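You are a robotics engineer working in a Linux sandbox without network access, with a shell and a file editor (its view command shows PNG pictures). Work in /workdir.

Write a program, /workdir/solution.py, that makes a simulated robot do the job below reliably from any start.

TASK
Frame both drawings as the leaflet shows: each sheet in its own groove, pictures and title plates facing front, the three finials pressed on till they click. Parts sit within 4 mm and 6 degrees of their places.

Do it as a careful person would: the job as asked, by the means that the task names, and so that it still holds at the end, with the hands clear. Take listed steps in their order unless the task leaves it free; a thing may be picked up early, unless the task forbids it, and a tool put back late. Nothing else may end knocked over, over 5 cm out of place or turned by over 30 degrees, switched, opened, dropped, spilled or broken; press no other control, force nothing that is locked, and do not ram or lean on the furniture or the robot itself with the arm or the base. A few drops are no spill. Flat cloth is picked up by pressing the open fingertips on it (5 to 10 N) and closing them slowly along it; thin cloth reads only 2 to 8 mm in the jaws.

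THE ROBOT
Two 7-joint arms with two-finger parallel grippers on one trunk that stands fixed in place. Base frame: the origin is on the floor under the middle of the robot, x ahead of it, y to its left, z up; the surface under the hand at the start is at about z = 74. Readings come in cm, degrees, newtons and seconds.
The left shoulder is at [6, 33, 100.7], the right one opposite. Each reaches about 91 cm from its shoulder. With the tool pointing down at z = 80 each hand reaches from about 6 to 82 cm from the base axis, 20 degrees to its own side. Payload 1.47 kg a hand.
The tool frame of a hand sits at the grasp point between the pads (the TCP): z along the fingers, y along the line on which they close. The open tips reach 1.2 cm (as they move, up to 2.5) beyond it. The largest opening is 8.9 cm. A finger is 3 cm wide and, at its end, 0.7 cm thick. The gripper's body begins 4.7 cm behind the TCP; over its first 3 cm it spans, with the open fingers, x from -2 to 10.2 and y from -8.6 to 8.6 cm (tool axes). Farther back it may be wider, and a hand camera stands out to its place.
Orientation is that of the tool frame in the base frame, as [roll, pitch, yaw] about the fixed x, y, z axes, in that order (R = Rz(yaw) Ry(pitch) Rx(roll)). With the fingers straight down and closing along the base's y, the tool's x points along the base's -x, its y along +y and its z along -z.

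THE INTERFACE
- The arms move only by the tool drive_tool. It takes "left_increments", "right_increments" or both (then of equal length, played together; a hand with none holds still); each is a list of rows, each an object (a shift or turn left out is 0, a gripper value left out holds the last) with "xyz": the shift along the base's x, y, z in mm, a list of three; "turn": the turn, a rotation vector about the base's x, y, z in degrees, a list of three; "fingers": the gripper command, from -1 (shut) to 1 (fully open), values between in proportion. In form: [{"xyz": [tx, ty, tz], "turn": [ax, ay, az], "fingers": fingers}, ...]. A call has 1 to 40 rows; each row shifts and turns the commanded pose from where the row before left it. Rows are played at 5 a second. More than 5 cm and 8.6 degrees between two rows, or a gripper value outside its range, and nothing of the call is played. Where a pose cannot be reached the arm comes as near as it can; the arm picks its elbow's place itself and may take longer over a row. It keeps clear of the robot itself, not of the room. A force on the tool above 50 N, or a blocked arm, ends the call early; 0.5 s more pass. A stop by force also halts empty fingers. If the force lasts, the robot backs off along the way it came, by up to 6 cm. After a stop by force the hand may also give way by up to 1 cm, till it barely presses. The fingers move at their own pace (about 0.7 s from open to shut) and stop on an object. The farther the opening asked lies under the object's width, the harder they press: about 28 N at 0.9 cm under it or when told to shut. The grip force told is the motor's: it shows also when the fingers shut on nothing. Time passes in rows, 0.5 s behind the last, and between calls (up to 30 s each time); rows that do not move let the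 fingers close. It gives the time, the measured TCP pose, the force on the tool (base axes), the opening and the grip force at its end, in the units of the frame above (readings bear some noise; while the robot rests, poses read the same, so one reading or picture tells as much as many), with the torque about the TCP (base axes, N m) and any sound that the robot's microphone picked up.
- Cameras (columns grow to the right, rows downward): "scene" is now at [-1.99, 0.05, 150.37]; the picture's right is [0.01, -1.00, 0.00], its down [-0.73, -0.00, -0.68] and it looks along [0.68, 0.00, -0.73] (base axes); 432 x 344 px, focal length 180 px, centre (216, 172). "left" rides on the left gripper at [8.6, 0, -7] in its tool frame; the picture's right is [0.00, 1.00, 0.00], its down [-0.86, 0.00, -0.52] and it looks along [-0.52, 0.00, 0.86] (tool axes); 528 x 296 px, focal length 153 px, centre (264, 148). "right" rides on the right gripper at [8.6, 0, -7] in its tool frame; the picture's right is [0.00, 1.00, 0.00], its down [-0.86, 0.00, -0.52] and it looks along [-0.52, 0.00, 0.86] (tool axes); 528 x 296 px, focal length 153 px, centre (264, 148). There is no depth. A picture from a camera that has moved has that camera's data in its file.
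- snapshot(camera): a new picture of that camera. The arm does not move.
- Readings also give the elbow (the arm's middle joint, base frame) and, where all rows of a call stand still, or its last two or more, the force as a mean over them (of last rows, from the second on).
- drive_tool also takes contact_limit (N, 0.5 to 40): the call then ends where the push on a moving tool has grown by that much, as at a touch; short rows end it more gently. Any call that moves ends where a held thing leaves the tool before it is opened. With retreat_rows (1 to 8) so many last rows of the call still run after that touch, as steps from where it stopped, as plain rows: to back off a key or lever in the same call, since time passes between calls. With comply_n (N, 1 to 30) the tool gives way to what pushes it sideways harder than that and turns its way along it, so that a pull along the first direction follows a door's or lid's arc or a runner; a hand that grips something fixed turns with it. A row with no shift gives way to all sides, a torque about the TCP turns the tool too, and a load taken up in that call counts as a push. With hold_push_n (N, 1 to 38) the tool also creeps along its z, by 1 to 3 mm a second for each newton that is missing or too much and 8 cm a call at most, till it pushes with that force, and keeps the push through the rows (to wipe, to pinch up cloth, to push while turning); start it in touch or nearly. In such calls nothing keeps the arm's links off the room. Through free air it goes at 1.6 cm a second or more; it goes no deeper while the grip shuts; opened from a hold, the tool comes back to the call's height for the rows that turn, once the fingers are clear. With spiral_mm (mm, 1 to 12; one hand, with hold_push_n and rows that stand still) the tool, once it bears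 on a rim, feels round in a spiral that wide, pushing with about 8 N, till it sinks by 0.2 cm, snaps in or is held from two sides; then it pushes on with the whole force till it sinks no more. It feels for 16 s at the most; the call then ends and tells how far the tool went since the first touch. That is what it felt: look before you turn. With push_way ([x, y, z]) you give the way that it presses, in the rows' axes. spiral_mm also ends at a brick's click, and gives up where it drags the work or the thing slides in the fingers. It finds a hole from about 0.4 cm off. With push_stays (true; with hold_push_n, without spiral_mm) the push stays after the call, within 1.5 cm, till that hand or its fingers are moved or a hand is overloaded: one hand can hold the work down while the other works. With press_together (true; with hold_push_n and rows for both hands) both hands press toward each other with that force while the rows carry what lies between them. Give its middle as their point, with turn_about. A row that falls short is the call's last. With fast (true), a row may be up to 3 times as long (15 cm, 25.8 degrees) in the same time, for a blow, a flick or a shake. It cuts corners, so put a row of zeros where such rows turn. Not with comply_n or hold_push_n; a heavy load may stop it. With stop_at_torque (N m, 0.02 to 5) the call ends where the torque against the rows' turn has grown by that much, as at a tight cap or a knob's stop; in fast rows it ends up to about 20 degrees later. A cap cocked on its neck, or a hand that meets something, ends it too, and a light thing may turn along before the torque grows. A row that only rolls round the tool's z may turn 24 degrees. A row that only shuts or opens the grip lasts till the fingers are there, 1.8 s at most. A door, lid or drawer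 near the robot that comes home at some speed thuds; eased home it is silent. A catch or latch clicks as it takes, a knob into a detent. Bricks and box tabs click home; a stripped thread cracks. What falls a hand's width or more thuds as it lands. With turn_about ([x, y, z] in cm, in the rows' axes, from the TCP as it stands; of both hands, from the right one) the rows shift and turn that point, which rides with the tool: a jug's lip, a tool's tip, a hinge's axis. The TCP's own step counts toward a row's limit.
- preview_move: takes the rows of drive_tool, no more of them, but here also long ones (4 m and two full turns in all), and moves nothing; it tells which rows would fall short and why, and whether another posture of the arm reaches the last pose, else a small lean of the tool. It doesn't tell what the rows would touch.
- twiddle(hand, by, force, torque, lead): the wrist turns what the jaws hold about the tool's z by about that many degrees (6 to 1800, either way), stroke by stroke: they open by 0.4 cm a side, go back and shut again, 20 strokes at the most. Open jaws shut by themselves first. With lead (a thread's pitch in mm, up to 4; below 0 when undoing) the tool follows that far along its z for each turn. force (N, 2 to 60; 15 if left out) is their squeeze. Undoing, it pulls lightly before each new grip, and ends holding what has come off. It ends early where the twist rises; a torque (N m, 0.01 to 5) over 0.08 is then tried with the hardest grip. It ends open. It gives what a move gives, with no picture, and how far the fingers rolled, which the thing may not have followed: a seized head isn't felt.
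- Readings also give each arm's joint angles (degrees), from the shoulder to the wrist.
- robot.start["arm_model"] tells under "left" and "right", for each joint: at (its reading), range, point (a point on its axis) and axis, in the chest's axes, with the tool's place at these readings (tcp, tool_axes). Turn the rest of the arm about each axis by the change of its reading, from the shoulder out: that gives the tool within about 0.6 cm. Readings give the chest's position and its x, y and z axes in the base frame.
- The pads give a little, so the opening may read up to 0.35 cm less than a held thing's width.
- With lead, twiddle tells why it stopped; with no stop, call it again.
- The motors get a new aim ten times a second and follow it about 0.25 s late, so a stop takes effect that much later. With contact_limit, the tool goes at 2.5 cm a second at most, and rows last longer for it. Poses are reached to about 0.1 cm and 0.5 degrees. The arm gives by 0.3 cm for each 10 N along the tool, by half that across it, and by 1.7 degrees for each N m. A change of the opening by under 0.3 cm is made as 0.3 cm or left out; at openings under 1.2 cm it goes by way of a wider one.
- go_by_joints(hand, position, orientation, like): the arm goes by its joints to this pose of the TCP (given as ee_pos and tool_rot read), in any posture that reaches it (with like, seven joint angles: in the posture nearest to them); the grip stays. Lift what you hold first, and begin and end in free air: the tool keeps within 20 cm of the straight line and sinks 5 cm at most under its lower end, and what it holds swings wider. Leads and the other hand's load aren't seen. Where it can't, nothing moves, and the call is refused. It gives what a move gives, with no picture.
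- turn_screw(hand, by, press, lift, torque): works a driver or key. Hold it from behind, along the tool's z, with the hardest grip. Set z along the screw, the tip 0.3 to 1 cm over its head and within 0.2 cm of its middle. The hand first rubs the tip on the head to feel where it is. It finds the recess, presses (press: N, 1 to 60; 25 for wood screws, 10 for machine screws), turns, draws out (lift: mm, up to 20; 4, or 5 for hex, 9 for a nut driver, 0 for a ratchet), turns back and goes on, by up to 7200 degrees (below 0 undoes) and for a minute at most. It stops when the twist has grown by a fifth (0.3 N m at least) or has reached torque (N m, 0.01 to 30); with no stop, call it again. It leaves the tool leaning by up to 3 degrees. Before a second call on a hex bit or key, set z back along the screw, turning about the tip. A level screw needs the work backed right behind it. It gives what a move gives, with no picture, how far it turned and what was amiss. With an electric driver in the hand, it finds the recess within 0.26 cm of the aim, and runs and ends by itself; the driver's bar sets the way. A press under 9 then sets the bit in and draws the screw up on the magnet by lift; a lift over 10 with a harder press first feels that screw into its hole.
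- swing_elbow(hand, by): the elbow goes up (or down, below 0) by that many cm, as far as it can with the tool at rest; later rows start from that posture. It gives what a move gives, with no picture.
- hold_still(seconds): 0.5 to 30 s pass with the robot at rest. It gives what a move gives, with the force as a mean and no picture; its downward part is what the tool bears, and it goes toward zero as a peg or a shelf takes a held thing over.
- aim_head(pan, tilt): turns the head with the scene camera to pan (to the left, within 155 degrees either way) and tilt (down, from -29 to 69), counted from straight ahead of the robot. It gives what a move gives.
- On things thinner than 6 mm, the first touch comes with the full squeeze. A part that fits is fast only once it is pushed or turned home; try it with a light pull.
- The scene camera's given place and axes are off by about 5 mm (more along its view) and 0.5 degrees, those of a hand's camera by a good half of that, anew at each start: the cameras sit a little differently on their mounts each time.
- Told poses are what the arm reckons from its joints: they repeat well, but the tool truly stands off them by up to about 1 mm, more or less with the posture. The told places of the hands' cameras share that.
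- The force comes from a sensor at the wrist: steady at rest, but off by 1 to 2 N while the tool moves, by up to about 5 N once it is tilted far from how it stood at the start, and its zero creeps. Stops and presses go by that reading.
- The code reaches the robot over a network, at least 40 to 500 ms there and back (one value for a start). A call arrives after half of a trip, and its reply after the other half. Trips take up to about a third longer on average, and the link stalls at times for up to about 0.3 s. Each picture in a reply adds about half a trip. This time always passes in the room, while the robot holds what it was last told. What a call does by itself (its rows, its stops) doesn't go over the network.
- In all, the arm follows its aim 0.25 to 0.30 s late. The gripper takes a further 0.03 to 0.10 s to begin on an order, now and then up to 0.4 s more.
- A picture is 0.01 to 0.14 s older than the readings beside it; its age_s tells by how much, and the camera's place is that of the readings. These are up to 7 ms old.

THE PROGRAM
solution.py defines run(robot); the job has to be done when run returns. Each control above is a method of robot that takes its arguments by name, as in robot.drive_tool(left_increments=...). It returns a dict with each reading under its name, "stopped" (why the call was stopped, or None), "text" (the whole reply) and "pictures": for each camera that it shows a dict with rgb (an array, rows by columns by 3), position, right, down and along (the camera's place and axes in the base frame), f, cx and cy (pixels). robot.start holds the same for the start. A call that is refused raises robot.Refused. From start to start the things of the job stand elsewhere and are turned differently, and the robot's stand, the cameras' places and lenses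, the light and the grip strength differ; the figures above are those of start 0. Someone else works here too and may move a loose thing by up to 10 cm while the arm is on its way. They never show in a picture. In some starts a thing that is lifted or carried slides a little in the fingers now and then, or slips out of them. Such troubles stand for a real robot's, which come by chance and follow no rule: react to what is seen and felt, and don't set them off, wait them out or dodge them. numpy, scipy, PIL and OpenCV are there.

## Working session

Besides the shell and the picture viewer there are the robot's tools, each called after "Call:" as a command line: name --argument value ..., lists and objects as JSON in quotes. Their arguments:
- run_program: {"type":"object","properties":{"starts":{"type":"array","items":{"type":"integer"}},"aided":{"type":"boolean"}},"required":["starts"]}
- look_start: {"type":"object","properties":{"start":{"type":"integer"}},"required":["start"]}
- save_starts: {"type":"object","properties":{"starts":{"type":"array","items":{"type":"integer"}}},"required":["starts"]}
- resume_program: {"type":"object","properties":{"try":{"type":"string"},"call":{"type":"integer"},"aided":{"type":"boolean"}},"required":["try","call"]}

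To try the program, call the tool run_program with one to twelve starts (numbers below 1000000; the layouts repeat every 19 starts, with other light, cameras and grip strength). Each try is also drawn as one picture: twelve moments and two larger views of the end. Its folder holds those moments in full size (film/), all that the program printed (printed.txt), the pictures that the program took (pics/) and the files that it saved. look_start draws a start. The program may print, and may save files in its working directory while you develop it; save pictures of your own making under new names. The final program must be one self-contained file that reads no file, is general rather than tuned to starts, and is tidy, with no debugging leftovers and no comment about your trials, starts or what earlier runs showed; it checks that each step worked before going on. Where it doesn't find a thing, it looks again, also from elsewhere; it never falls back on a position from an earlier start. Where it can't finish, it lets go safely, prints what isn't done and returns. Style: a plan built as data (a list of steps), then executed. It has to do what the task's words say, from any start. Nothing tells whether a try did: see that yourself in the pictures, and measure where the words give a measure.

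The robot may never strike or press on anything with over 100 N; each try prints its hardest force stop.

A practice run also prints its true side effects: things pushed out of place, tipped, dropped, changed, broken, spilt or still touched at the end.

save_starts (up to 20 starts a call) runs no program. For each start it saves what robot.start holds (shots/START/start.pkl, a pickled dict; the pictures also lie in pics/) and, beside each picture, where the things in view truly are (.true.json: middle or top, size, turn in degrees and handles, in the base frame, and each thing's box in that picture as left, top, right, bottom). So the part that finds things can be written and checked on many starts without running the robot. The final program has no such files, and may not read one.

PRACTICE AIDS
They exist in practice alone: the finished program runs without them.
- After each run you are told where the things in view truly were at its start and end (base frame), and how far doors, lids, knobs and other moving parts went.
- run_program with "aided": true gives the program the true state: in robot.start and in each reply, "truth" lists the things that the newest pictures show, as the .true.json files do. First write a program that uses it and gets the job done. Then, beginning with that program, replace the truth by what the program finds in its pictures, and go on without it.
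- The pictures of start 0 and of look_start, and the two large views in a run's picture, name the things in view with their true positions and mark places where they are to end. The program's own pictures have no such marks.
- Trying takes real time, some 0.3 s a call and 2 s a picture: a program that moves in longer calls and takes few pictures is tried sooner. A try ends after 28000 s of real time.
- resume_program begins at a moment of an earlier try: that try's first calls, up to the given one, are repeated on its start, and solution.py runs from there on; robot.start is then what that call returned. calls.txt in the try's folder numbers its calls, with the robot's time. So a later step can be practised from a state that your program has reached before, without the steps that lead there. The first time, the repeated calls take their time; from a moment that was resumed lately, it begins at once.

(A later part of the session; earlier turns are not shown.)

```bash
cd /workdir && cat src/i_find.py src/j_plinth.py
```

```text
# ---------------------------------------------------------------------------- finding parts

Sighting = namedtuple("Sighting", "pose merit")


def about_middle(shape, turn):
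    return pose(shape.middle) @ turn @ pose(-shape.middle)


def underside(shape, at):
    return apply(at, shape.corners)[:, 2].min()


def settled(shop, part, at):
    """The pose, put right where the part nearly rests in one of its usual ways; else None."""
    up, middle = at[2, :3], apply(at, part.shape.middle)
    downs = [sign * rest[2, :3] for rest in part.kind.rests for sign in ((1,) if rest is SAME else (1, -1))]
    if part.kind is KNOB:
        downs = [Z, np.r_[np.sin(np.radians(85)) * unit(up[:2] + 1e-9), np.cos(np.radians(85))]]
    nearest = max(downs, key=lambda way: way @ up)
    if nearest @ up < np.cos(np.arctan2(0.8, part.shape.radius)):
        return None
    at = at @ about_middle(part.shape, pose(axes=Rotation.align_vectors([up], [nearest])[0].as_matrix()))
    ground = shop.ground(apply(at, part.shape.filling))[:, 2].max()
    gap = underside(part.shape, at) - ground
    return moved(at, -gap * Z) if abs(gap) < 0.7 else None


def sight(shop, part, views, evidence, start, doubt=1.0):
    """Fits a loose part to the views. Its merit, up to 1, tells how well edges and colour agree."""
    pieces, others = [(part.shape, SAME)], shop.things(part)
    lever = np.degrees(doubt * 0.3 / part.shape.radius)
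    free = [0.3 * doubt] * 3 + [2 * lever] * 3
    fit = fit_edges(pieces, start, free, views, others, pose(apply(start, part.shape.middle)))
    at, bonus = settled(shop, part, fit.pose), 0.0
    if at is not None:
        fit = fit_edges(pieces, at, [0.2, 0.2, 0.04, 0.2, 0.2, lever], views, others, pose(apply(at, part.shape.middle)))
        bonus = 0.015
    edges = fit.share * fit.support / (fit.support + 2) * (apply(fit.pose, part.shape.middle)[0] < TABLE_BACK - 2)
    return Sighting(fit.pose, bonus + np.sqrt(edges * evidence.overlap(Placed(part.shape, fit.pose))))


def best_way_round(shop, part, views, evidence, at):
    """The best sighting near a pose, also with the part turned end for end and rolled over."""
    turns = [SAME] if at[2, 2] > 0.9 else [SAME, spin(at[2, :3] * (1, 1, 0), 180)]
    rolls = [SAME, spin(Z, 90)] if part.shape is POST else [SAME]
    starts = [at @ about_middle(part.shape, turn @ roll) for turn in turns for roll in rolls]
    return max((sight(shop, part, views, evidence, start) for start in starts), key=lambda seen: seen.merit)


def hunt(shop, part, views, about=None, within=None):
    """The likeliest place of a loose part in the views, on the whole table or near a spot."""
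    evidence = Evidence(views, part.shape.colours[0], shop.things(part))
    spots = shop.spots(min(1.0, part.shape.radius / 4), about, within)
    starts = [at for rest in part.kind.rests for at in evidence.sweep(part.shape, [rest], spots, 2)]
    tumble = np.r_[[part.shape.radius / 10] * 3, 8, 8, 8]
    for start in evidence.sweep(part.shape, part.kind.rests, spots + 0.4 * part.shape.radius * Z, 1) + starts[::2]:
        starts.append(evidence.improve(part.shape, evidence.improve(part.shape, start, tumble), tumble / 2))
    best = max((sight(shop, part, views, evidence, start) for start in starts), key=lambda seen: seen.merit)
    return max(best, best_way_round(shop, part, views, evidence, best.pose), key=lambda seen: seen.merit)


def presence(shop, part, views, at):
    """How well the views show the part at a pose: above 0.45 if it is there."""
    others = shop.things(part)
    fit = fit_edges([(part.shape, SAME)], at, [0.08, 0.08, 0.05, 1.2, 0.3, 0.5], views, others)
    if part.kind is PANE:
        return fit.share + 0.15
    return fit.share + 0.2 * Evidence(views, part.shape.colours[0], others).of(part.shape, fit.pose[None])[0]


def pieces_of(shop, body):
    return [(body.shape, SAME)] + [(part.shape, part.place) for part in shop.carried_by(body) if part.kind is not PANE]


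def refit(shop, body, views, start, spread, about=None, focus=np.inf):
    """Fits a rack or the plinth, with all that stands in it."""
    return fit_edges(pieces_of(shop, body), start, spread, views, shop.things(body, *shop.carried_by(body)), about, focus)


def find_stand(shop, body, views, spots, yaws):
    """Looks for a rack or the plinth on these spots of the table; tells whether it is there."""
    evidence = Evidence(views, body.shape.colours[0], shop.things(body, *shop.carried_by(body)))
    top, starts = PLINTH_TOP if body is shop.plinth else RACK_TOP, []
    for found in evidence.sweep(body.shape, [SAME], spots, 3, yaws):
        if body is shop.plinth:
            found = evidence.improve(body.shape, levelled(found, top), np.array([1, 1, 0, 0, 0, 4]))
            starts += [found, found @ HALF_TURN]
        else:
            starts += [levelled(found, top) @ shift(x, y) for x in (-2, 0, 2) for y in (-2, 0, 2)]
    fits = [refit(shop, body, views, start, [1, 1, 0.1, 0.1, 0.1, 3]) for start in starts]
    fit = max(fits, key=lambda fit: fit.support * fit.share)
    if body.known:
        kept = refit(shop, body, views, body.pose, [0.2, 0.2, 0.1, 0.1, 0.1, 0.5])
        if kept.support * kept.share > 0.85 * fit.support * fit.share:
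            return True
    if fit.share > 0.55:
        body.put(levelled(fit.pose, top))
        body.complaints = 0
    return fit.share > 0.55


def find_stands(shop):
    """Finds racks and plinth with the scene camera, turning the head where one does not show."""
    missing = shop.stands
    for aim in (None, (0, 55), (20, 50), (-20, 50)):
        if aim is not None:
            shop.link.call("aim_head", pan=aim[0], tilt=aim[1])
        views, spots = [shop.look("scene")], shop.spots(1.0)
        spots[:, 2] = TABLE
        for body in list(missing):
            sign = next((SIGNS[side] for side, one in shop.racks.items() if one is body), 0)
            if find_stand(shop, body, views, spots[sign * spots[:, 1] >= 10 * abs(sign)], (0,) if sign else range(0, 180, 12)):
                missing.remove(body)
        if not missing:
            return views[0]
    raise Trouble(f"the {missing[0].name} is not to be seen")


def anchor(shop, body, view, spot):
    """Puts a rack or the plinth where a close view has it, most exactly near a spot. Raises if it has been moved."""
    start = levelled(body.pose, PLINTH_TOP if body is shop.plinth else RACK_TOP)
    about = pose(spot, start[:3, :3])
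    fit = refit(shop, body, [view], start, [0.2, 0.2, 0.015, 0.04, 0.04, 0.6], about)
    if fit.length < 25:
        return fit
    if fit.share < 0.56:
        wide = refit(shop, body, [view], start, [0.8, 0.8, 0.015, 0.04, 0.04, 3.0], about)
        fit = wide if wide.share > fit.share + 0.08 else fit
    if fit.share < 0.52 - 0.08 * body.complaints:
        body.complaints += 1
        raise Trouble(f"the {body.name} is not where it was")
    body.put(refit(shop, body, [view], fit.pose, [0.15, 0.15, 0.05, 0.15, 0.15, 0.3], about, focus=8).pose)
    return fit


def stripes(view, others, at):
    """How strongly the +x face of a post at this pose shows grooves; None where the view does not tell."""
    across = np.arange(-2, 2, 0.1) * GROOVE_PITCH
    points = apply(at, corners([1.1], across, np.arange(1.5, 12.6, 1.0))).reshape(len(across), -1, 3)
    pixels, depth = view.project(points)
    seen = view.shows(pixels, depth).all(axis=0) & ~view.hidden(points[::13].reshape(-1, 3), others).reshape(4, -1).any(axis=0)
    seen &= unit(view.pose[:3, 3] - points[20, 5]) @ at[:3, 0] > 0.3
    seen &= np.linalg.norm(pixels[-1] - pixels[0], axis=1) > 11
    if seen.sum() < 3:
        return None
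    lightness = view.sample(view.tints[0], pixels[:, seen])
    lightness -= np.polynomial.polynomial.polyvander(across, 1) @ np.polynomial.polynomial.polyfit(across, lightness, 1)
    return float(np.abs((lightness * np.exp(2j * np.pi * across / GROOVE_PITCH)[:, None]).mean()))


def grooves_turned(shop, part, views):
    """Whether an end post has its grooves on the other side than thought; None where the views do not tell."""
    faces = [[stripes(view, shop.things(part), part.pose @ turn) for view in views] for turn in (SAME, HALF_TURN)]
    front, back = (max((value for value in face if value is not None), default=None) for face in faces)
    if front is not None and back is not None:
        return back > front
    if front is not None or back is not None:
        return front < 0.025 if back is None else back > 0.025
    return None


def folds_near(shop, part, views):
    """Points beside a part that the cloth on the table may take up."""
    outline = apply(part.pose, part.shape.corners)
    low, high = outline.min(axis=0) - 3, outline.max(axis=0) + 3
    points = corners(np.arange(low[0], high[0], 0.6), np.arange(low[1], high[1], 0.6), TABLE + np.arange(0.2, 5, 0.6))
    points = points[part.shape.distance(apply(inverse(part.pose), points)) > 0]
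    return points[Evidence(views, "cloth", shop.things()).at(points) > 0.6]


def inspect(shop, part):
    """Looks at a loose part from several sides and notes how it lies; tells whether it was there."""
    hand, views, used = shop.hands_for(part.middle)[0], [], []
    for count in range(1, 6):
        tool = viewpoint(shop, hand, part, used, 15 + 0.8 * part.shape.radius)
        if tool is None:
            break
        used.append(tool)
        try:
            travel(shop, hand, tool, FULL_OPENING)
        except Trouble:
            continue
        views.append(shop.look(hand.side))
        if len(views) >= 2:
            evidence = Evidence(views, part.shape.colours[0], shop.things(part))
            seen = best_way_round(shop, part, views, evidence, part.pose)
            if seen.merit < 0.72:
                seen = max(seen, hunt(shop, part, views, part.middle, 13), key=lambda one: one.merit)
            if seen.merit > 0.5:
                part.put(seen.pose)
                turned_over = grooves_turned(shop, part, views) if part.kind is END_POST else False
                if turned_over:
                    part.put(part.pose @ HALF_TURN)
                if turned_over is not None and seen.merit > 0.8 - 0.05 * count:
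                    part.folds = folds_near(shop, part, views)
                    return True
    return False


def overview(shop, hand, spot, sides=(0, 45, 90)):
    """Views of the table around a spot, from above and from aslant."""
    views = []
    for side in sides:
        tilt = 25 * max(1 - abs(side) / 75, 0)
        back = heading(side * hand.sign) * (2.5 - side / 14) - 9.5 * X
        goal = hand.chain.within_reach(pointing_down(np.r_[spot[:2], 100.0] + back, side * hand.sign, tilt))
        try:
            travel(shop, hand, above(shop, hand, moved(goal, -3 * Z), FULL_OPENING), FULL_OPENING)
            views.append(shop.look(hand.side))
        except Trouble:
            continue
    return views


def survey(shop):
    """Finds the racks, the plinth and the parts, and learns how the cameras sit on their mounts."""
    for hand in shop.hands.values():
        hand.swing_home()
    for part in shop.parts.values():
        part.place, part.carrier = part.home, shop.racks[part.side]
    scene, views = find_stands(shop), {}
    for side, hand in shop.hands.items():
        views[side] = [shop.look(side)] + overview(shop, hand, shop.racks[side].pose[:3, 3], (90, 45, 0, -60))
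        park(shop, hand)
        if len(views[side]) < 4:
            raise Trouble(f"the {side} rack could not be looked over")
        learn_mount(shop, views[side][1:], [shop.racks[side], shop.plinth])
    learn_mount(shop, [scene], shop.stands, trusted=True)
    gone = [part for part in shop.parts.values() if presence(shop, part, views[part.side][1:], part.pose) < 0.45]
    for part in gone:
        part.lose()
    for part in gone:
        seen = hunt(shop, part, views[part.side], part.last_seen[:3, 3], 14 + 2.5 * part.shape.radius)
        if seen.merit > 0.45:
            part.put(seen.pose)


def learn_mount(shop, views, bodies, trusted=False):
    """Calibrates the camera of these views on racks and plinth, whose places improve too unless they are trusted."""
    rough = [1.0, 1.0, 0.3, 0.3, 0.3, 1.5]
    for spread in (rough, [0.25, 0.25, 0.2, 0.3, 0.3, 0.5], [0.1, 0.1, 0.1, 0.15, 0.15, 0.15]):
        sightings = []
        for body in bodies:
            others = shop.things(body)
            pieces = pieces_of(shop, body) if spread is rough else [(body.shape, SAME)]
            fits = [fit_edges(pieces, body.pose, spread, [view], others) for view in views]
            matches = [match for fit in fits if fit.share > 0.45 for match in fit.matches]
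            sightings.append((body.pose, ARM_DOUBT if trusted else ON_TABLE, matches))
        for body, at in zip(bodies, calibrate(views[0].camera, sightings)):
            if not trusted:
                body.put(at)


# ---------------------------------------------------------------------------- sliding things over the table

class Floor:
    """The room that a body has when it is slid about. A state is the place of its middle and how far it has turned."""

    ORIGIN, FINE, CELL = np.array([0.0, -80.0]), 4, np.array([1.5, 1.5, 10.0])

    def __init__(self, body, others, front):
        self.start, self.middle = body.pose, body.middle[:2]
        free = np.zeros((160 * self.FINE, 100 * self.FINE), np.uint8)
        cv2.rectangle(free, self.cells((front, -TABLE_SIDE)).tolist(), self.cells((TABLE_BACK + 1, TABLE_SIDE)).tolist(), 1, -1)
        for shape, at in others:
            cv2.fillConvexPoly(free, cv2.convexHull(self.cells(apply(at, shape.corners)[:, :2])), 0)
        self.map = (cv2.distanceTransform(free, cv2.DIST_L2, 5) - cv2.distanceTransform(1 - free, cv2.DIST_L2, 5)) / self.FINE
        outline = apply(body.pose, body.shape.corners)[:, :2] - self.middle
        outline = outline[ConvexHull(outline).vertices] @ (1, 1j)
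        self.outline = np.concatenate([np.linspace(a, b, 1 + int(abs(b - a) / 1.5)) for a, b in zip(outline, np.roll(outline, 1))])
        self.units = np.array([1, 1, np.radians(body.shape.radius / 2)])

    def cells(self, points):
        return np.round((points - self.ORIGIN) * self.FINE).astype(np.int32).clip(0, (100 * self.FINE - 1, 160 * self.FINE - 1))

    def room(self, states):
        points = (states[..., :2] @ (1, 1j))[..., None] + np.exp(1j * np.radians(states[..., 2:])) * self.outline
        cells = self.cells(np.stack([points.real, points.imag], axis=-1))
        return self.map[cells[..., 1], cells[..., 0]].min(axis=-1)

    def pose(self, state):
        return shift(*state[:2]) @ spin(Z, state[2]) @ shift(*-self.middle) @ self.start

    def state(self, at):
        change = at @ inverse(self.start)
        return np.r_[apply(change, np.r_[self.middle, 0])[:2], bearing(change[:3, 0])]

    def courses(self, goals):
        """For each state that can be reached, cheapest first: its cost and the poses on the way to it."""
        home = np.r_[self.middle, 0]
        low = np.r_[((15, -TABLE_SIDE) - self.middle) // self.CELL[:2], -27].astype(int)
        steps = np.moveaxis(np.indices((48, int(2 * TABLE_SIDE / self.CELL[1]) + 2, 55)), 0, -1)
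        states = home + (steps + low) * self.CELL
        rooms = np.array([self.room(layer) for layer in states])
        least = min(self.room(home) - 0.5, 0.3)
        tolls = np.where(rooms > least, 1 + 3 * (2 - rooms).clip(0) ** 2, np.inf).ravel()
        nodes = np.arange(rooms.size).reshape(rooms.shape)
        pairs = [(np.delete(nodes, -1, axis).ravel(), np.delete(nodes, 0, axis).ravel()) for axis in range(3)]
        costs = np.concatenate([(tolls[a] + tolls[b]) / 2 * size for (a, b), size in zip(pairs, self.CELL * self.units)])
        graph = sparse.csr_matrix((costs, np.concatenate(pairs, axis=1)), shape=(rooms.size,) * 2)
        totals, before = dijkstra(graph, directed=False, indices=nodes[tuple(-low)], return_predecessors=True)
        goals = [goal + (0, 0, whole) for goal in goals for whole in (-360, 0, 360) if abs(goal[2] + whole) < 270]
        ends = [nodes[tuple((np.round((goal - home) / self.CELL).astype(int) - low).clip(0, np.array(nodes.shape) - 1))] for goal in goals]
        for node, goal in sorted(zip(ends, goals), key=lambda pair: totals[pair[0]]):
            if np.isfinite(totals[node]):
                chain = [node]
                while before[chain[-1]] >= 0:
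                    chain.append(before[chain[-1]])
                yield totals[node], self.straightened(np.vstack([states.reshape(-1, 3)[chain[::-1]], goal]))

    def straightened(self, states):
        rooms, first, poses = self.room(states), 0, [self.start]
        while first < len(states) - 1:
            for last in range(len(states) - 1, first, -1):
                line = np.linspace(states[first], states[last], 2 + int(np.linalg.norm((states[last] - states[first]) * self.units)))
                if self.room(line).mean() > min(rooms[first:last + 1].mean(), 2.0) - 0.3 and (
                        self.room(line).min() > min(rooms[first:last + 1].min(), 1.5) - 0.2):
                    break
            poses += map(self.pose, line[1:])
            first = last
        return poses


def best_shove(shop, body, course, holds):
    """The hand, hold and tool poses by which a body is slid the farthest along a course in comfort."""
    best = (np.inf, None)
    marks = sorted({*range(0, len(course), 3), len(course) - 1})
    for hand, hold in itertools.product(shop.hands.values(), holds):
        obstacles, tools = shop.obstacles(hand, body), [at @ hold.tool for at in course]
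        fingers, cost = gripper(hold.opening), hold.cost + 0.01 * np.dot(apart(tools[0], hand.park), (10, 1))
        if cost > best[0] or min(obstacles.gap(fingers, moved(tools[0], z * Z)) for z in (0.5, 3, 6)) < 0.4:
            continue
        for joints in postures(hand, tools[0], obstacles):
            worst = strain(joints)
            for mark in marks[1:]:
                joints = hand.chain.follow([tools[mark]], joints)
                if joints is None or obstacles.gap(fingers, moved(tools[mark], 0.5 * Z)) < 0.4 or cost + worst > best[0]:
                    break
                worst = max(worst, strain(joints))
                total = cost + worst + (10 + 40 * (1 - mark / marks[-1]) if mark < marks[-1] else 0)
                best = min(best, (total, (hand, hold, course[:mark + 1])), key=lambda pair: pair[0])
    if best[1] is None:
        raise Trouble(f"there is no way to slide the {body.name}")
    return best[1]


def socket_holds():
    """Ways to pinch the plinth between its front and a socket, with the corner of one fingertip in the socket."""
    result = []
    for socket, tilt, side in itertools.product((0, -1, 1), (30, -30), (1, -1)):
        way = apply(spin(Y, tilt), -Z)
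        corner = (socket * POST_PITCH - 0.32 * np.sign(way[0]), -2.08, -0.42)
        tool = frame(corner, way, side * X)
        result.append(Hold(tool @ shift(1.5 * np.sign(tool[2, 0]), 0, -tip_reach(6.2)), 5.05, 6.2, 8 * abs(socket) + 2 * (tool[2, 0] < 0)))
    return result


def shove_plinth(shop, hand, hold, course):
    plinth = shop.plinth
    travel(shop, hand, above(shop, hand, course[0] @ hold.tool, hold.opening), hold.opening, [at @ hold.tool for at in course[::4]])
    anchor(shop, plinth, shop.look(hand.side), apply(course[0] @ hold.tool, 2 * Z))
    error = inverse(course[0]) @ levelled(plinth.pose, PLINTH_TOP)
    tools = [at @ blend(error, SAME, min(i / 6, 1)) @ hold.tool for i, at in enumerate(course)]
    hand.move(moved(tools[0], 1.0 * Z))
    hand.move(tools[0], pace=0.25, contact_limit=3)
    gripped = hand.pose[2, 3] < tools[0][2, 3] + 0.2
    if gripped:
        hand.fingers(0)
        gripped = abs(hand.opening - hold.width) < 0.4
        if gripped:
            with contextlib.suppress(Slipped):
                hand.move(*tools[1:], pace=0.4, contact_limit=25)
            plinth.put(levelled(hand.pose @ inverse(hold.tool), PLINTH_TOP))
        hand.fingers(hold.opening)
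    hand.nudge(7 * Z, rest=1)
    if not gripped:
        raise Trouble("the plinth could not be gripped")
    anchor(shop, plinth, shop.look(hand.side), plinth.middle)


def bring_plinth(shop):
    """Slides the plinth to where both hands work well, with its front to the robot."""
    x, y, _ = np.array([body.middle for body in shop.racks.values()]).T
    place = shift(np.clip(x.min() - 10, 48, 54), y.mean(), PLINTH_TOP) @ spin(Z, -90)
    for _ in range(8):
        shop.plinth.put(levelled(shop.plinth.pose, PLINTH_TOP))
        way, turn = apart(shop.plinth.pose, place)
        if way < 3.5 and turn < 8 and abs(shop.plinth.pose[1, 3] - place[1, 3]) < 1.5:
            return
        floor = Floor(shop.plinth, shop.things(shop.plinth), TABLE_FRONT)
        _, course = next(floor.courses([floor.state(moved(place, x * X)) for x in (0, -1.5, -3)]), (None, None))
        if course is None:
            raise Trouble("the plinth is hemmed in")
        shove_plinth(shop, *best_shove(shop, shop.plinth, course, socket_holds()))
    raise Trouble("the plinth does not come to its place")
```

```bash
cd /workdir && cat src/k_fit.py src/z_plan.py devlog.py dv.py tmp/dropx.py
```

```text
# ---------------------------------------------------------------------------- taking and fitting parts

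AWKWARD = 60


def seat_of(shop, part):
    return shop.plinth.pose @ part.seat


def locate(shop, part):
    """Makes sure of where a part is before it is reached for."""
    if part.known and (part.carrier is not None or inspect(shop, part)):
        return
    if part.known:
        part.lose()
    spot = part.last_seen[:3, 3]
    hand = shop.hands_for(spot)[0]
    views = overview(shop, hand, spot)
    for carrier, place in ((shop.racks[part.side], part.home), (shop.plinth, part.seat)):
        if apart(carrier.pose @ place, part.last_seen)[0] < 22 and presence(shop, part, views, carrier.pose @ place) > 0.55:
            part.put(carrier.pose @ place, carrier)
            return
    for wider in (None, *shop.hands.values()):
        if wider is not None:
            park(shop, hand)
            hand = wider
            views += [view for x in (45, 68) for view in overview(shop, hand, (x, 28 * hand.sign), (0, 90))]
        seen = hunt(shop, part, views, *((spot, 26) if wider is None else ()))
        if seen.merit > 0.45:
            part.put(seen.pose)
            if inspect(shop, part):
                return
            part.lose()
    raise Trouble(f"the {part.name} is not to be found")


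def seat_stance(shop, hand, part):
    return Stance(shop, hand, part, seat_of(shop, part), 0.6 * part.kind.inside)


def best_carry(shop, part):
    """The best way to the seat: with the hand on the part's side, or with the other one where that is awkward."""
    best = None
    for extra, hand in zip((0, 12), shop.hands_for(part.middle)):
        limit = np.inf if best is None else best.cost - extra
        if limit > 18:
            carry = plan_carry(Stance(shop, hand, part, part.pose), seat_stance(shop, hand, part), limit)
            best = best if carry is None else carry._replace(cost=carry.cost + extra)
    return best


def free_place(shop, part, hand, turn):
    """A pose in which a part, turned so, rests on the table near a hand and clear of all else; or None."""
    others, at = Obstacles(shop.things(part)), turn @ pose(-part.shape.middle)
    at = moved(at, (TABLE - underside(part.shape, at)) * Z)
    spots = [moved(at, (x, y * hand.sign, 0)) for x, y in ((38, 32), (36, 42), (36, 24), (46, 46), (32, 14))]
    return next((spot for spot in spots if others.gap(part.shape, spot) > 3.5), None)


def levelled_off(at):
    """The turn of a pose, with whichever of its axes is most nearly upright set quite upright."""
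    axis = at[:3, np.abs(at[2, :3]).argmax()]
    return pose(axes=Rotation.align_vectors([Z], [axis * np.sign(axis[2])])[0].as_matrix() @ at[:3, :3])


def stopover(shop, part, limit):
    """A carry to a place on the table from which the part goes to its seat at less than this cost in all; or None."""
    hand, best = shop.hands_for(part.middle)[0], None
    start, seat = Stance(shop, hand, part, part.pose), seat_stance(shop, hand, part)
    for turn in part.kind.stops:
        place = free_place(shop, part, hand, turn)
        second = place is not None and plan_carry(Stance(shop, hand, part, place), seat, min(limit, AWKWARD))
        first = second and plan_carry(start, Stance(shop, hand, part, place, 0.2), limit - second.cost)
        if first:
            best, limit = first._replace(stop=place), first.cost + second.cost - 8
    return best


def choose_carry(shop, part):
    """The way to the seat or, where that is awkward, to a place where the part lies better."""
    carry = best_carry(shop, part)
    if carry is None or carry.cost > AWKWARD:
        carry = stopover(shop, part, np.inf if carry is None else carry.cost) or carry
    if carry is None:
        raise Blocked(f"the {part.name} cannot be taken as it lies")
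    return carry


def confirm(shop, part, view):
    """Corrects a part's place by a view from just above it. Raises if it is no longer there."""
    if part.carrier is not None:
        anchor(shop, part.carrier, view, part.middle)
        there = presence(shop, part, [view], part.pose) > 0.3
    else:
        fit = fit_edges([(part.shape, SAME)], part.pose, [0.12, 0.12, 0.05, 0.3, 0.3, 1.0], [view], shop.things(part), pose(part.middle))
        there = Evidence([view], part.shape.colours[0], shop.things(part)).overlap(Placed(part.shape, fit.pose)) * fit.share > 0.15
        part.put(fit.pose)
    if not there:
        part.lose()
        raise Trouble(f"the {part.name} is not where it was")


def take(shop, part, carry):
    """Grips a part and lifts it out."""
    hand, hold = carry.hand, carry.hold
    grip = inverse(part.pose) @ carry.take
    part.shunned.append((hand, carry.take))
    travel(shop, hand, above(shop, hand, carry.take, hold.opening), hold.opening, [at_height(carry.leave, carry.take[2, 3] + 10)])
    confirm(shop, part, shop.look(hand.side))
    goal = part.pose @ grip
    hand.move(*map(hand.chain.within_reach, stations(hand.aim, at_height(goal, hand.aim[2, 3] - 1.2), pace=1.0)), rest=1)
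    descent = [*map(hand.chain.within_reach, stations(hand.aim, goal, pace=0.5)[:-1]), goal]
    hand.move(*map(hand.corrected, descent), contact_limit=5)
    if hand.pose[2, 3] < goal[2, 3] + 0.35:
        missed = untwist(inverse(hand.pose) @ goal) * (1, 0, 1, 0, 1, 0)
        hand.fingers(0)
        if abs(hand.opening - hold.width) < min(0.4, 0.6 * hold.width):
            part.doubt = (0.07, part.kind.wobble) if part.carrier is not None else (0.12, max(part.kind.wobble, 1.0))
            part.place = part.gripped = twist(missed) @ inverse(grip)
            part.carrier, part.carry, part.folds = hand, carry, part.folds[:0]
            part.shunned.pop()
            hand.nudge(2.0 * Z, pace=0.7)
            return
        hand.fingers(hold.opening)
    hand.move(above(shop, hand, goal, hold.opening))
    part.lose()
    raise Trouble(f"the {part.name} could not be gripped")


def check_grip(hand, part):
    if hand.opening < 0.12:
        raise Slipped(f"the {hand.side} hand lost the {part.name}")


def measure(shop, hand, part):
    """Looks at the frame and at how the part sits in the fingers."""
    check_grip(hand, part)
    mouth = apply(seat_of(shop, part), (part.kind.mouth + part.shape.low[2]) * Z)
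    views = [shop.look(hand.side)]
    anchor(shop, shop.plinth, views[0], mouth)
    if part.shape.radius > 8 and part.kind is not TOP_RAIL:
        scene = shop.look("scene")
        fit = refit(shop, shop.plinth, [scene], shop.plinth.pose, [0.15, 0.15, 0.15, 0.02, 0.02, 0.02], pose(mouth))
        if fit.share > 0.5:
            scene.camera.offset = inverse(scene.told) @ shop.plinth.pose @ inverse(fit.pose) @ scene.pose
            views.append(scene)
    others, pieces = shop.things(part), [(part.shape, SAME)]
    spread = [part.doubt[0], 0.02, 0.15, 0.1, part.doubt[1], 0.15]
    fits = [(fit_edges(pieces, moved(hand.pose @ part.gripped, -slide * Z), spread, views, others, hand.pose), slide)
            for slide in np.arange(0, 3, 0.4)]
    wariness = fits[0][0].length * 0.035
    fit, _ = max(fits, key=lambda pair: pair[0].support - 0.35 * pair[0].length - wariness * (pair[1] + 1.5 * (pair[1] > 0)))
    if fit.share > 0.3:
        part.put(fit.pose, hand)


def aim_over_seat(shop, hand, part, height, offset=(0, 0)):
    """The pose to tell the hand so that its part stands this high over the seat."""
    seat = seat_of(shop, part)
    target = min((seat @ turn for turn in part.kind.alike), key=lambda at: apart(at, part.pose)[1])
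    return hand.corrected(moved(target, seat[:3, :3] @ (*offset, height)) @ inverse(part.place))


def height_over_seat(shop, part):
    return (inverse(seat_of(shop, part)) @ part.pose)[2, 3]


def lowest_height(shop, hand, part):
    """How near to its seat the part can be brought before the fingers meet something."""
    obstacles = shop.obstacles(hand, part)
    return next((z for z in np.arange(-0.8, part.kind.mouth, 0.1)
                 if obstacles.gap(gripper(round(hand.opening, 1)), aim_over_seat(shop, hand, part, z)) > 0.1), part.kind.mouth)


def insert(shop, hand, part):
    """Brings the held part over its seat and lowers it in; where it meets a rim, tries beside that spot."""
    kind, carry = part.kind, part.carry
    leave = min(seat_stance(shop, hand, part).tools(carry.hold), key=lambda tool: apart(tool, carry.leave)[1], default=carry.leave)
    hover = moved(leave, (kind.mouth + SLIDE + 1.0) * Z)
    if kind is TOP_RAIL:
        hover = moved(hover, -4.5 * shop.plinth.pose[:3, 1])
    travel(shop, hand, above(shop, hand, moved(hover, -3 * Z), carry.hold.opening))
    measure(shop, hand, part)
    if kind is TOP_RAIL:
        hand.move(aim_over_seat(shop, hand, part, height_over_seat(shop, part)))
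    hand.move(aim_over_seat(shop, hand, part, kind.mouth + 1.0), pace=1.0, contact_limit=5)
    for count in range(24):
        if count % 6 == 0:
            hand.move(rest=1)
            measure(shop, hand, part)
        offset = 0.6 * np.sqrt(count) * heading(137.5 * count)[:2] * kind.play
        floor = lowest_height(shop, hand, part)
        hand.move(aim_over_seat(shop, hand, part, kind.mouth + 0.35, offset), pace=1.0, rest=1)
        first = max(floor, kind.mouth - 1.2)
        met = hand.move(aim_over_seat(shop, hand, part, first, offset), pace=0.2, contact_limit=3.5)
        if not met and first > floor:
            hand.nudge((floor - first) * Z, pace=0.5 if first - floor > 2 else 0.2, contact_limit=6)
        check_grip(hand, part)
        if height_over_seat(shop, part) < kind.inside:
            return
        hand.nudge((kind.mouth + 0.5 - height_over_seat(shop, part)) * Z, pace=1.0)
    raise Trouble(f"the {part.name} does not go in")


def let_go(shop, hand, opening):
    hand.fingers(opening)
    hand.nudge(1.5 * Z, pace=0.7)
    hand.move(above(shop, hand, hand.aim, opening), rest=1)


def set_down(shop, hand, part, place):
    """Lowers the held part onto the table."""
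    goal, opening = place @ inverse(part.place), part.carry.hold.opening
    travel(shop, hand, above(shop, hand, moved(goal, 1.5 * Z), opening))
    hand.move(hand.corrected(moved(goal, -0.5 * Z)), pace=0.25, contact_limit=3)
    check_grip(hand, part)
    part.put(place)
    let_go(shop, hand, opening)


def check_seated(shop, hand, part):
    view = shop.look(hand.side)
    anchor(shop, shop.plinth, view, part.middle)
    if presence(shop, part, [view], part.pose) < 0.3:
        part.lose()
        raise Trouble(f"the {part.name} is not in its place")


def fit_part(shop, name):
    """Takes a part from where it is and puts it into its seat."""
    part = shop.parts[name]
    for _ in range(5):
        if not part.held:
            locate(shop, part)
            if part.carrier is shop.plinth:
                return
            take(shop, part, choose_carry(shop, part))
        hand, carry = part.carrier, part.carry
        if carry.stop is not None:
            set_down(shop, hand, part, carry.stop)
            continue
        insert(shop, hand, part)
        part.place, part.carrier = part.seat, shop.plinth
        let_go(shop, hand, carry.hold.opening)
        check_seated(shop, hand, part)
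    if part.carrier is not shop.plinth:
        raise Trouble(f"the {name} does not come to lie well")


def press_finial(shop, name):
    """Presses a finial down with the shut fingertips till it clicks."""
    fit_part(shop, name)
    part = shop.parts[name]
    top = apply(part.pose, FINIAL.high[2] * Z)
    hand = shop.hands_for(top + 3 * SIGNS[part.side] * Y)[0]
    touch = pointing_down(top + tip_reach(0) * Z, bearing(top - hand.chain.points[0]))
    travel(shop, hand, above(shop, hand, touch, 3.0), 3.0)
    check_seated(shop, hand, part)
    touch = pose(apply(part.pose, FINIAL.high[2] * Z) + tip_reach(0) * Z, touch[:3, :3])
    hand.move(moved(touch, 1.2 * Z), opening=0.0, rest=3)
    free = hand.force
    shop.link.heard("snap")
    hand.move(moved(touch, -0.6 * Z), pace=0.2, contact_limit=3)
    start, clicked = hand.pose, False
    for _ in range(16):
        clicked, push = shop.link.heard("snap"), (hand.force - free)[2]
        if clicked or push > 46.5 or hand.pose[2, 3] < touch[2, 3] - 1.5:
            break
        drift = (start[:3, 3] - hand.pose[:3, 3]) * (1, 1, 0)
        hand.nudge(drift - np.clip((48 - push) * 0.04, 0.1, 0.4) * Z, pace=0.12, rest=1)
    hand.move(moved(start, 0.5 * Z), pace=0.7)
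    hand.move(above(shop, hand, start, 0.0))
    if not clicked:
        raise Trouble(f"the {name} did not click")


# ---------------------------------------------------------------------------- the plan

Step = namedtuple("Step", "stage words action arguments")
TRIES, ROUNDS = 4, 3


def clear_hands(shop):
    for hand in shop.hands.values():
        park(shop, hand)


def make_plan():
    """The steps in the leaflet's order. Those of one stage may be done in any order."""
    def stage(kind, places, action=fit_part):
        return [Step(kind, f"fit the {place} {kind}", action, (f"{place} {kind}",)) for place in places]

    return [Step("survey", "find the kit", survey, ()),
            Step("plinth", "set the plinth ready", bring_plinth, ()),
            *stage("post", ("left", "right", "middle")),
            *stage("backing", SIGNS),
            *stage("drawing", SIGNS),
            *stage("mount", SIGNS),
            *stage("pane", SIGNS),
            *stage("rail", ("top",)),
            *stage("finial", ("right", "left", "middle"), press_finial),
            *stage("title plate", SIGNS),
            Step("end", "take the hands clear", clear_hands, ())]


def regain(shop):
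    """After trouble: takes the hands out of the way and looks for what has been moved."""
    for hand in shop.hands.values():
        hand.aim = hand.pose
        for part in shop.carried_by(hand):
            if hand.opening < 0.12:
                part.lose()
    clear_hands(shop)
    find_stands(shop)


def empty_hands(shop):
    """Puts down what a hand still holds and takes the hands clear."""
    with contextlib.suppress(Trouble):
        for part in [part for part in shop.parts.values() if part.held]:
            place = free_place(shop, part, part.carrier, levelled_off(part.pose))
            if place is not None:
                set_down(shop, part.carrier, part, place)
        clear_hands(shop)


def attempt(shop, step):
    """Does one step, trying again after trouble; tells whether it is done."""
    for _ in range(TRIES):
        try:
            step.action(shop, *step.arguments)
            return True
        except Trouble as trouble:
            print(f"{step.words}: {trouble}")
            if isinstance(trouble, Blocked):
                break
        with contextlib.suppress(Trouble):
            regain(shop)
    empty_hands(shop)
    return False


def run(robot):
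    shop, waiting = Shop(robot), make_plan()
    while waiting:
        stage = [step for step in waiting if step.stage == waiting[0].stage]
        for step in stage * ROUNDS:
            if step in waiting and attempt(shop, step):
                waiting.remove(step)
        if any(step in waiting for step in stage):
            print("Not done: " + "; ".join(step.words for step in waiting))
            return
    print("The frame is built.")


# ---- dev logging
import pickle as _pk, time as _tm, traceback as _tb
np.set_printoptions(precision=2,suppress=True,linewidth=200)
_LOG=open('log.txt','w'); _N=[0,0]; _S=[None]
def _log(*a): print(*a,file=_LOG,flush=True)
def _state(shop):
    def car(b): return None if b.carrier is None else getattr(b.carrier,'name',None) or b.carrier.side
    return {'bodies':{b.name:(b.place,car(b),getattr(b,'last_seen',None),getattr(b,'gripped',None),getattr(b,'doubt',None)) for b in [shop.plinth,*shop.racks.values(),*shop.parts.values()]},
            'cams':{n:(c.offset,c.white) for n,c in shop.cameras.items()},'aims':{n:h.aim for n,h in shop.hands.items()}}
_call=Link.call
def _c(self,name,**k):
    _N[1]+=1; o=_call(self,name,**k); sd=k.get('hand') or ('left' if 'left_increments' in k else 'right'); rows=k.get(sd+'_increments',[])
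    _log(f"   c{_N[1]} t{o['t']:.1f} {name[:5]} {sd[0]} n{len(rows)}",o[sd+'_ee_pos'],'F',o[sd+'_contact_force'],'op',o[sd+'_opening'],(o['stopped'] or '')[:45],o.get('heard') or '')
    return o
Link.call=_c
def _look(self,name):
    _S[0]=self; got={}
    rb=self.link.robot
    class P:
        def snapshot(_,camera): got['o']=rb.snapshot(camera=camera); return got['o']
    self.link.robot=P()
    try: v=_look0(self,name)
    finally: self.link.robot=rb
    _N[0]+=1; _N[1]+=1; v.n=_N[0]; v.truth=got['o'].get('truth'); _T[0]=v.truth
    _pk.dump({'pic':got['o']['pictures'][name],'cam':name,'last':{k:x for k,x in self.link.last.items() if k not in('pictures','arm_model')},'truth':v.truth,'state':_state(self)},open(f'v{_N[0]:03d}.pkl','wb'))
    _log(f'   c{_N[1]} view {_N[0]} {name}'); return v
_look0=Shop.look; Shop.look=_look; _T=[None]
def _err(b):
    if not _T[0] or not b.known: return ''
    key={'drawing':'study','pane':'pane','plate':'plate','plinth':'plinth'}.get(getattr(getattr(b,'kind',None),'name','plinth'),getattr(getattr(b,'kind',None),'name',''))
    m=b.middle if b.shape is not PLINTH else apply(b.pose,-1.2*Z); c=[t for t in _T[0] if key in t['name']]
    if not c: return ''
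    t=min(c,key=lambda t:np.linalg.norm(m-t['centre'])); return f"err {m-t['centre']} yaw {wrap(bearing(b.pose[:3,0])-t['yaw']):.1f} tilt {t['tilt']}"
def _wrap(name,fmt):
    f=globals()[name]
    def g(*a,**k):
        t0=_tm.process_time(); pre=fmt(a,None,True) if fmt.__code__.co_argcount==3 else None
        try: r=f(*a,**k)
        except Trouble as e: _log(f' !{name}: {e}'); raise
        _log(f' {name}',fmt(a,r,pre) if fmt.__code__.co_argcount==3 else fmt(a,r),f'[{_tm.process_time()-t0:.1f}s]'); return r
    globals()[name]=g
_wrap('anchor',lambda a,r:f'{a[1].name} share {r.share:.2f} len {r.length:.0f} at {a[1].pose[:3,3]} {bearing(a[1].pose[:3,0]):.1f} '+(_err(a[1]) if a[1].shape is PLINTH else ''))
_wrap('presence',lambda a,r:f'{a[1].name} {r:.2f}')
_wrap('hunt',lambda a,r:f'{a[1].name} {r.merit:.2f} {apply(r.pose,a[1].shape.middle)} up {r.pose[2,:3]}')
_wrap('best_way_round',lambda a,r:f'{a[1].name} {r.merit:.2f} {apply(r.pose,a[1].shape.middle)} up {r.pose[2,:3]}')
_wrap('stripes',lambda a,r:f'{r}')
_wrap('inspect',lambda a,r:f'{a[1].name} {r} '+_err(a[1]))
_wrap('find_stand',lambda a,r:f'{a[1].name} {r} '+(f'{a[1].pose[:3,3]} {bearing(a[1].pose[:3,0]):.1f}' if r else ''))
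_wrap('learn_mount',lambda a,r:f'{untwist(a[1][0].camera.offset)}')
_wrap('best_shove',lambda a,r:f'{r[0].side} cost {r[1].cost} n {len(r[2])}/{len(a[2])} to {r[2][-1][:3,3]} {bearing(r[2][-1][:3,0]):.0f}')
_wrap('choose_carry',lambda a,r:r and f'{r.hand.side} cost {r.cost:.1f} hold {r.hold.cost} w {r.hold.width} cam {bearing(r.take[:3,0]):.0f} lean {lean(r.take):.0f} -> {bearing(r.leave[:3,0]):.0f} {lean(r.leave):.0f} {r.stop is not None}')
_wrap('measure',lambda a,r,pre:a[2].place.copy() if pre is True else f'{a[2].name} moved in tool {untwist(a[2].place@inverse(pre))} over seat {untwist(inverse(seat_of(a[0],a[2]))@a[2].pose)[:5]} '+_err(a[2]))
_attempt=attempt
def attempt(shop,step):
    _S[0]=shop
    if _FROM:
        if step.words!=_FROM[0]: return True
        st=_pk.loads(_FROM.pop()); _FROM.clear()
        B={b.name:b for b in [shop.plinth,*shop.racks.values(),*shop.parts.values()]}; B.update(shop.hands); B['rail']=B['top rail']
        for n,(pl,car,ls,gr,*db) in st['bodies'].items(): B[n].place,B[n].carrier,B[n].last_seen,B[n].gripped,B[n].doubt=pl,B.get(car),ls,gr,(db or [None])[0]
        for n,(o,w) in st['cams'].items(): shop.cameras[n].offset,shop.cameras[n].white=o,w
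        for n,a in st['aims'].items(): shop.hands[n].aim=a
    _log('STEP',step.words,f'c{_N[1]}'); _pk.dump(_state(shop),open(f'state_c{_N[1]}.pkl','wb'))
    ok=_attempt(shop,step); _log('DONE' if ok else 'FAILED',step.words)
    return ok or (_SKIP and 'post' not in step.words and 'kit' not in step.words and 'plinth' not in step.words)
_FROM=[]; _SKIP=False
_regain=regain
def regain(shop):
    _log(' REGAIN'); _regain(shop)
_wrap('insert',lambda a,r:f'{a[2].name} height {height_over_seat(a[0],a[2]):.2f}')
_run=run
def run(robot):
    _pk.dump({k:v for k,v in robot.start.items() if k!='pictures'},open('start.pkl','wb'))
    try: _run(robot)
    except SystemExit: pass
    except Exception: print(_tb.format_exc()[-900:]); _log(_tb.format_exc())
    print('calls',_N[1],'views',_N[0],'cpu',round(_tm.process_time()))
# offline development helpers
import glob,pickle,json,sys,time
src=''.join(open(f).read() for f in sorted(glob.glob('/workdir/src/[a-z]_*.py')))
exec(compile(src,'all','exec'),globals())
from PIL import Image, ImageDraw
np.set_printoptions(precision=2,suppress=True,linewidth=200)
def rundir(s): return f'/workdir/runs/{"013" if s<10 else "014"}_start{s}'
def toolpose(last,side): return pose(last[side+'_ee_pos'],Rotation.from_euler('xyz',last[side+'_tool_rot'],degrees=True).as_matrix())
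def loadview(f,cam):
    o=pickle.load(open(f,'rb')); last=o['last']
    scr=[Placed(gripper(last[s+'_opening']),toolpose(last,s)) for s in('left','right')]
    v=View(cam,o['pic'],scr); v.last=last; v.truth=o['truth']; v.file=f
    return v
def overlay(v,things,others=(),crop=None,sc=3,col='lime',at=None,label=None):
    l,t,r,b=crop or (0,0,*v.size)
    im=Image.fromarray(v.rgb.astype(np.uint8)).crop((l,t,r,b)).resize((int((r-l)*sc),int((b-t)*sc)),Image.BICUBIC); D=ImageDraw.Draw(im)
    for th in things:
        p=v.probe([th],[x for x in things if x is not th]+list(others),2)
        if p is None: continue
        for px,n,ln in zip(p.pixels,p.normals,p.lengths):
            d=n[::-1]*(-1,1)*ln*2.2; a=(px-d-(l,t))*sc; e=(px+d-(l,t))*sc
            D.line([*a,*e],fill=col)
    if label: D.text((3,3),label,fill='red')
    return im
def side(ims,out='/workdir/tmp/m.png',cols=None):
    cols=cols or len(ims)
    w=max(i.width for i in ims);h=max(i.height for i in ims)
    W=Image.new('RGB',(cols*w,-(-len(ims)//cols)*h))
    for i,im in enumerate(ims): W.paste(im,((i%cols)*w,(i//cols)*h))
    W.save(out)
def truths(s):
    T={}
    for f in glob.glob(rundir(s)+'/*.pkl'):
        for t in pickle.load(open(f,'rb'))['truth']: T[(t['name'],tuple(t['centre']))]=t
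    return list(T.values())
def true_rack(T,sign):
    t=[t for t in T if ('pot s' if sign>0 else 'leaf s') in t['name']][0]; b=[t for t in T if 'backing' in t['name'] and t['centre'][1]*sign>0][0]
    R=spin(Z,t['yaw']+90); return pose(np.array(t['centre'][:2]+[75.8])-apply(R,[-10.5,6*sign,0]),R[:3,:3])
def true_plinth(T):
    t=[t for t in T if 'plinth' in t['name']][0]; return pose(t['centre'][:2]+[76.4])@spin(Z,t['yaw'])
def restore(sh,st):
    B={b.name:b for b in [sh.plinth,*sh.racks.values(),*sh.parts.values()]}; B.update(sh.hands); B['rail']=B['top rail']
    for n,(pl,car,ls,*gr) in st['bodies'].items():
        B[n].gripped,B[n].doubt=(gr+[None,None])[:2]; B[n].place=pl; B[n].carrier=B.get(car); B[n].last_seen=ls
    for n,(o,w) in st['cams'].items(): sh.cameras[n].offset=o; sh.cameras[n].white=w
    for n,a in st['aims'].items(): sh.hands[n].aim=a
def rdir(r): return glob.glob(f'/workdir/runs/{r}')[0] if '_' in str(r) else glob.glob(f'/workdir/runs/{int(r):03d}_*')[0]
def replay(r,n,state=None):
    """shop as it was when view n was taken, and that view"""
    d=rdir(r); o=pickle.load(open(f'{d}/v{n:03d}.pkl','rb'))
    class Rb:
        start=pickle.load(open(f'{d}/start.pkl','rb'))
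        class Refused(Exception): pass
        def snapshot(self,camera): return {'pictures':{camera:o['pic']}}
    sh=Shop(Rb()); sh.link.last=dict(o['last']); restore(sh,o['state']); v=sh.look(o['cam']); v.truth=o['truth']; v.n=n
    if state is not None: restore(sh,pickle.load(open(f'{d}/state_c{state}.pkl','rb')))
    return sh,v
def setpose(sh,h,g,q=None):
    q=h.rest if q is None else q
    l=sh.link.last; l[h.side+'_ee_pos']=g[:3,3]; l[h.side+'_tool_rot']=Rotation.from_matrix(g[:3,:3]).as_euler('xyz',degrees=True); l[h.side+'_joint angles']=q; h.aim=g
def parked(sh):
    for h in sh.hands.values(): setpose(sh,h,h.park)
def raw(r,n,crop=None,sc=2):
    im=Image.fromarray(pickle.load(open(f'{rdir(r)}/v{n:03d}.pkl','rb'))['pic']['rgb'])
    if crop: im=im.crop(crop)
    im=im.resize((int(im.width*sc),int(im.height*sc)),Image.BICUBIC); ImageDraw.Draw(im).text((3,3),f'{r} v{n}',fill='red'); return im
import random as _r
_FP=fit_part; _PF=press_finial
def _release(shop,hand,goal,rng):
    path=best_route(shop,hand,goal) 
    if path is None: return False
    path=stations(hand.aim,*path); k=rng.randrange(1,len(path)+1); P=[hand.aim]+path[:k+1]
    rows=[{"xyz":(10*w).tolist(),"turn":t.tolist()} for w,t in map(between,P,P[1:])]; rows[k-1]['fingers']=min(1,2*(hand.opening+1.2)/8.9-1)
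    shop.link.call('drive_tool',**{hand.side+'_increments':rows}); hand.aim=P[-1]; hand.fingers(0)
    _log('RELEASED',k,len(path)); return True
def _dropper(shop,name):
    part=shop.parts[name]; seed=str(round(shop.racks['left'].pose[0,3],2))
    r=_r.Random(part.kind.name+seed); side=r.choice(['left','right']); go=r.random()<0.75
    if 'post' in name or not go or (part.side!=side and 'rail' not in name) or 'middle' in name or (part.kind.name in('rail','finial') and r.random()<0.5): return _FP(shop,name)
    locate(shop,part); take(shop,part,choose_carry(shop,part)); hand=part.carrier
    hover=moved(part.carry.leave,(part.kind.mouth+SLIDE+1.0)*Z)
    _release(shop,hand,above(shop,hand,moved(hover,-3*Z),2.2),r)
    part.lose(); park(shop,hand); spot=part.last_seen[:3,3]; hand=shop.hands_for(spot)[0]
    views=[shop.look('scene')]+overview(shop,hand,spot,(0,45,90,-45))
    key={'drawing':'study'}.get(part.kind.name,part.kind.name); c=[t for t in views[-2].truth if key in t['name']] if views else []
    _log('DROP',name,'from',spot,'views',[v.n for v in views],[(t['centre'],t['yaw'],t['tilt']) for t in c]); park(shop,hand)
_mp=make_plan
def make_plan(): return [s._replace(action=_dropper) if s.action in (_FP,_PF) else s for s in _mp()]
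TRIES=2; ROUNDS=1; _SKIP=True
```

```bash
cd /workdir && for s in 1 2 5 7 8 12; do echo "== $s"; grep -E "DROP|FAILED| !|left the tool|REGAIN" runs/026_start$s/log.txt | cut -c1-230; done
```

```text
== 1
 !anchor: the plinth is not where it was
 REGAIN
DROP right backing from [ 55.61 -16.69  96.43] views [43, 44, 45, 46, 47] [([54.0, -0.9, 83.2], -88.0, 0), ([64.1, -6.6, 74.1], 15.0, 90)]
DROP left drawing from [52.83  6.51 96.37] views [49, 50, 51, 52, 53] [([51.4, 26.1, 81.2], 162.0, 90), ([51.5, -43.0, 81.1], -90.0, 0)]
DROP right drawing from [ 51.49 -43.02  84.41] views [55, 56, 57, 58, 59] [([51.4, 26.1, 81.2], 162.0, 90), ([51.8, -43.0, 81.1], -90.0, 3)]
DROP left mount from [55.85 29.   88.39] views [61, 62, 63, 64, 65] [([45.6, 28.2, 75.7], -92.0, 100), ([55.8, -43.0, 81.2], -90.0, 1)]
DROP left pane from [60.37 28.99 96.53] views [73, 74, 75, 76, 77] [([60.2, 29.0, 81.1], -90.0, 3), ([60.5, -43.0, 81.1], -90.0, 0)]
DROP right finial from [ 56.99 -32.93  87.96] views [89, 90, 91, 92, 93] [([57.0, 19.0, 77.3], -90.0, 0)]
 !anchor: the left rack is not where it was
 REGAIN
DROP left title plate from [51.46 18.88 96.1 ] views [105, 106, 107, 108, 109] [([53.5, 19.0, 75.9], -103.0, 90), ([51.5, -33.0, 76.4], -90.0, 0)]
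 !choose_carry: the right title plate cannot be taken as it lies
FAILED fit the right title plate
== 2
DROP right backing from [ 64.98 -33.1   88.49] views [39, 40, 41, 42, 43] [([54.3, 8.9, 83.2], -92.0, 0), ([62.6, -33.1, 81.8], -90.0, 21)]
DROP left drawing from [53.55  8.81 93.47] views [45, 46, 47, 48, 49] [([52.6, 8.6, 92.7], -80.0, 43), ([51.5, -33.0, 81.1], -90.0, 0)]
DROP right drawing from [ 52.95 -10.64  96.43] views [51, 52, 53, 54, 55] [([52.9, 8.6, 92.7], -90.0, 42), ([43.3, -15.8, 76.3], -97.0, 109)]
 !anchor: the plinth is not where it was
 REGAIN
 !insert: the right hand lost what it held
 REGAIN
 !choose_carry: the right mount cannot be taken as it lies
FAILED fit the right mount
DROP left pane from [60.43 39.01 84.46] views [73, 74, 75, 76, 77] [([67.7, 38.5, 75.9], -89.0, 90), ([60.2, -33.0, 81.1], -90.0, 3)]
 REGAIN
 REGAIN
FAILED fit the right pane
DROP top rail from [53.15  2.73 95.57] views [86, 87, 88, 89, 90] [([62.9, 1.7, 74.6], 78.0, 0)]
 !anchor: the right rack is not where it was
 REGAIN
 REGAIN
FAILED fit the right finial
 REGAIN
 !anchor: the plinth is not where it was
 !measure: the plinth is not where it was
 !insert: the plinth is not where it was
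 REGAIN
FAILED fit the left finial
 REGAIN
 REGAIN
FAILED fit the middle finial
 REGAIN
 !choose_carry: the left title plate cannot be taken as it lies
FAILED fit the left title plate
 !anchor: the plinth is not where it was
 !measure: the plinth is not where it was
 !insert: the plinth is not where it was
 REGAIN
 !insert: the right title plate does not go in
 REGAIN
FAILED fit the right title plate
== 5
DROP left backing from [64.98 33.9  88.48] views [33, 34, 35, 36, 37] [([65.4, 36.3, 82.5], -90.0, 0), ([64.6, -38.5, 81.1], -86.0, 0)]
DROP right backing from [ 56.3  -16.27  96.47] views [39, 40, 41, 42, 43] [([65.4, 36.3, 82.5], -90.0, 0), ([67.3, -46.8, 75.6], 175.0, 101)]
DROP right pane from [ 59.91 -38.89  96.51] views [75, 76, 77, 78, 79] [([52.0, 3.4, 83.2], -91.0, 0), ([60.1, -38.8, 81.2], -86.0, 0)]
DROP left title plate from [50.48 16.18 96.15] views [97, 98, 99, 100, 101] [([51.4, 23.9, 76.4], -90.0, 0), ([50.3, -29.5, 76.4], -86.0, 0)]
== 7
 !insert: the right hand lost what it held
 REGAIN
 !choose_carry: the right pane cannot be taken as it lies
FAILED fit the right pane
DROP left title plate from [47.89  2.14 88.9 ] views [106, 107, 108, 109, 110] [([47.5, 0.4, 77.8], -88.0, 1), ([50.8, -31.0, 76.4], -93.0, 0)]
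== 8
 !anchor: the plinth is not where it was
 REGAIN
DROP top rail from [ 55.46  -6.61 103.21] views [84, 85, 86, 87, 88] [([37.7, -2.9, 74.6], -66.0, 0)]
DROP left title plate from [ 54.3    5.73 100.07] views [102, 103, 104, 105, 106] [([54.3, 9.7, 75.5], -102.0, 95), ([61.5, -33.0, 76.4], -90.0, 0)]
DROP right title plate from [ 61.61 -32.83  78.01] views [108, 109, 110, 111, 112] [([54.3, 9.7, 75.5], -102.0, 95), ([12.9, -105.8, 0.1], -78.0, 90)]
== 12
 !anchor: the plinth is not where it was
 REGAIN
DROP right backing from [ 65.26 -40.12  88.55] views [41, 42, 43, 44, 45] [([54.2, 3.1, 83.2], -89.0, 0), ([63.7, -40.1, 81.8], -89.0, 28)]
DROP left drawing from [52.85 14.83 96.4 ] views [47, 48, 49, 50, 51] [([58.7, 22.0, 78.5], -88.0, 111), ([51.8, -40.3, 81.1], -89.0, 0)]
DROP right mount from [52.95 -8.8  96.42] views [65, 66, 67, 68, 69] [([52.9, 3.0, 83.2], -89.0, 0), ([64.2, -16.9, 76.2], 178.0, 73)]
 REGAIN
 REGAIN
FAILED fit the right pane
 !anchor: the right rack is not where it was
 REGAIN
 !insert: the right hand fell short of [49. -3. 97.]
 REGAIN
FAILED fit the top rail
 REGAIN
 REGAIN
FAILED fit the right finial
 REGAIN
 REGAIN
 REGAIN
FAILED fit the middle finial
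DROP right title plate from [ 50.54 -26.74  96.16] views [134, 135, 136, 137, 138] [([45.6, 7.0, 76.8], -89.0, 0), ([49.1, -30.3, 76.2], -112.0, 79)]
```

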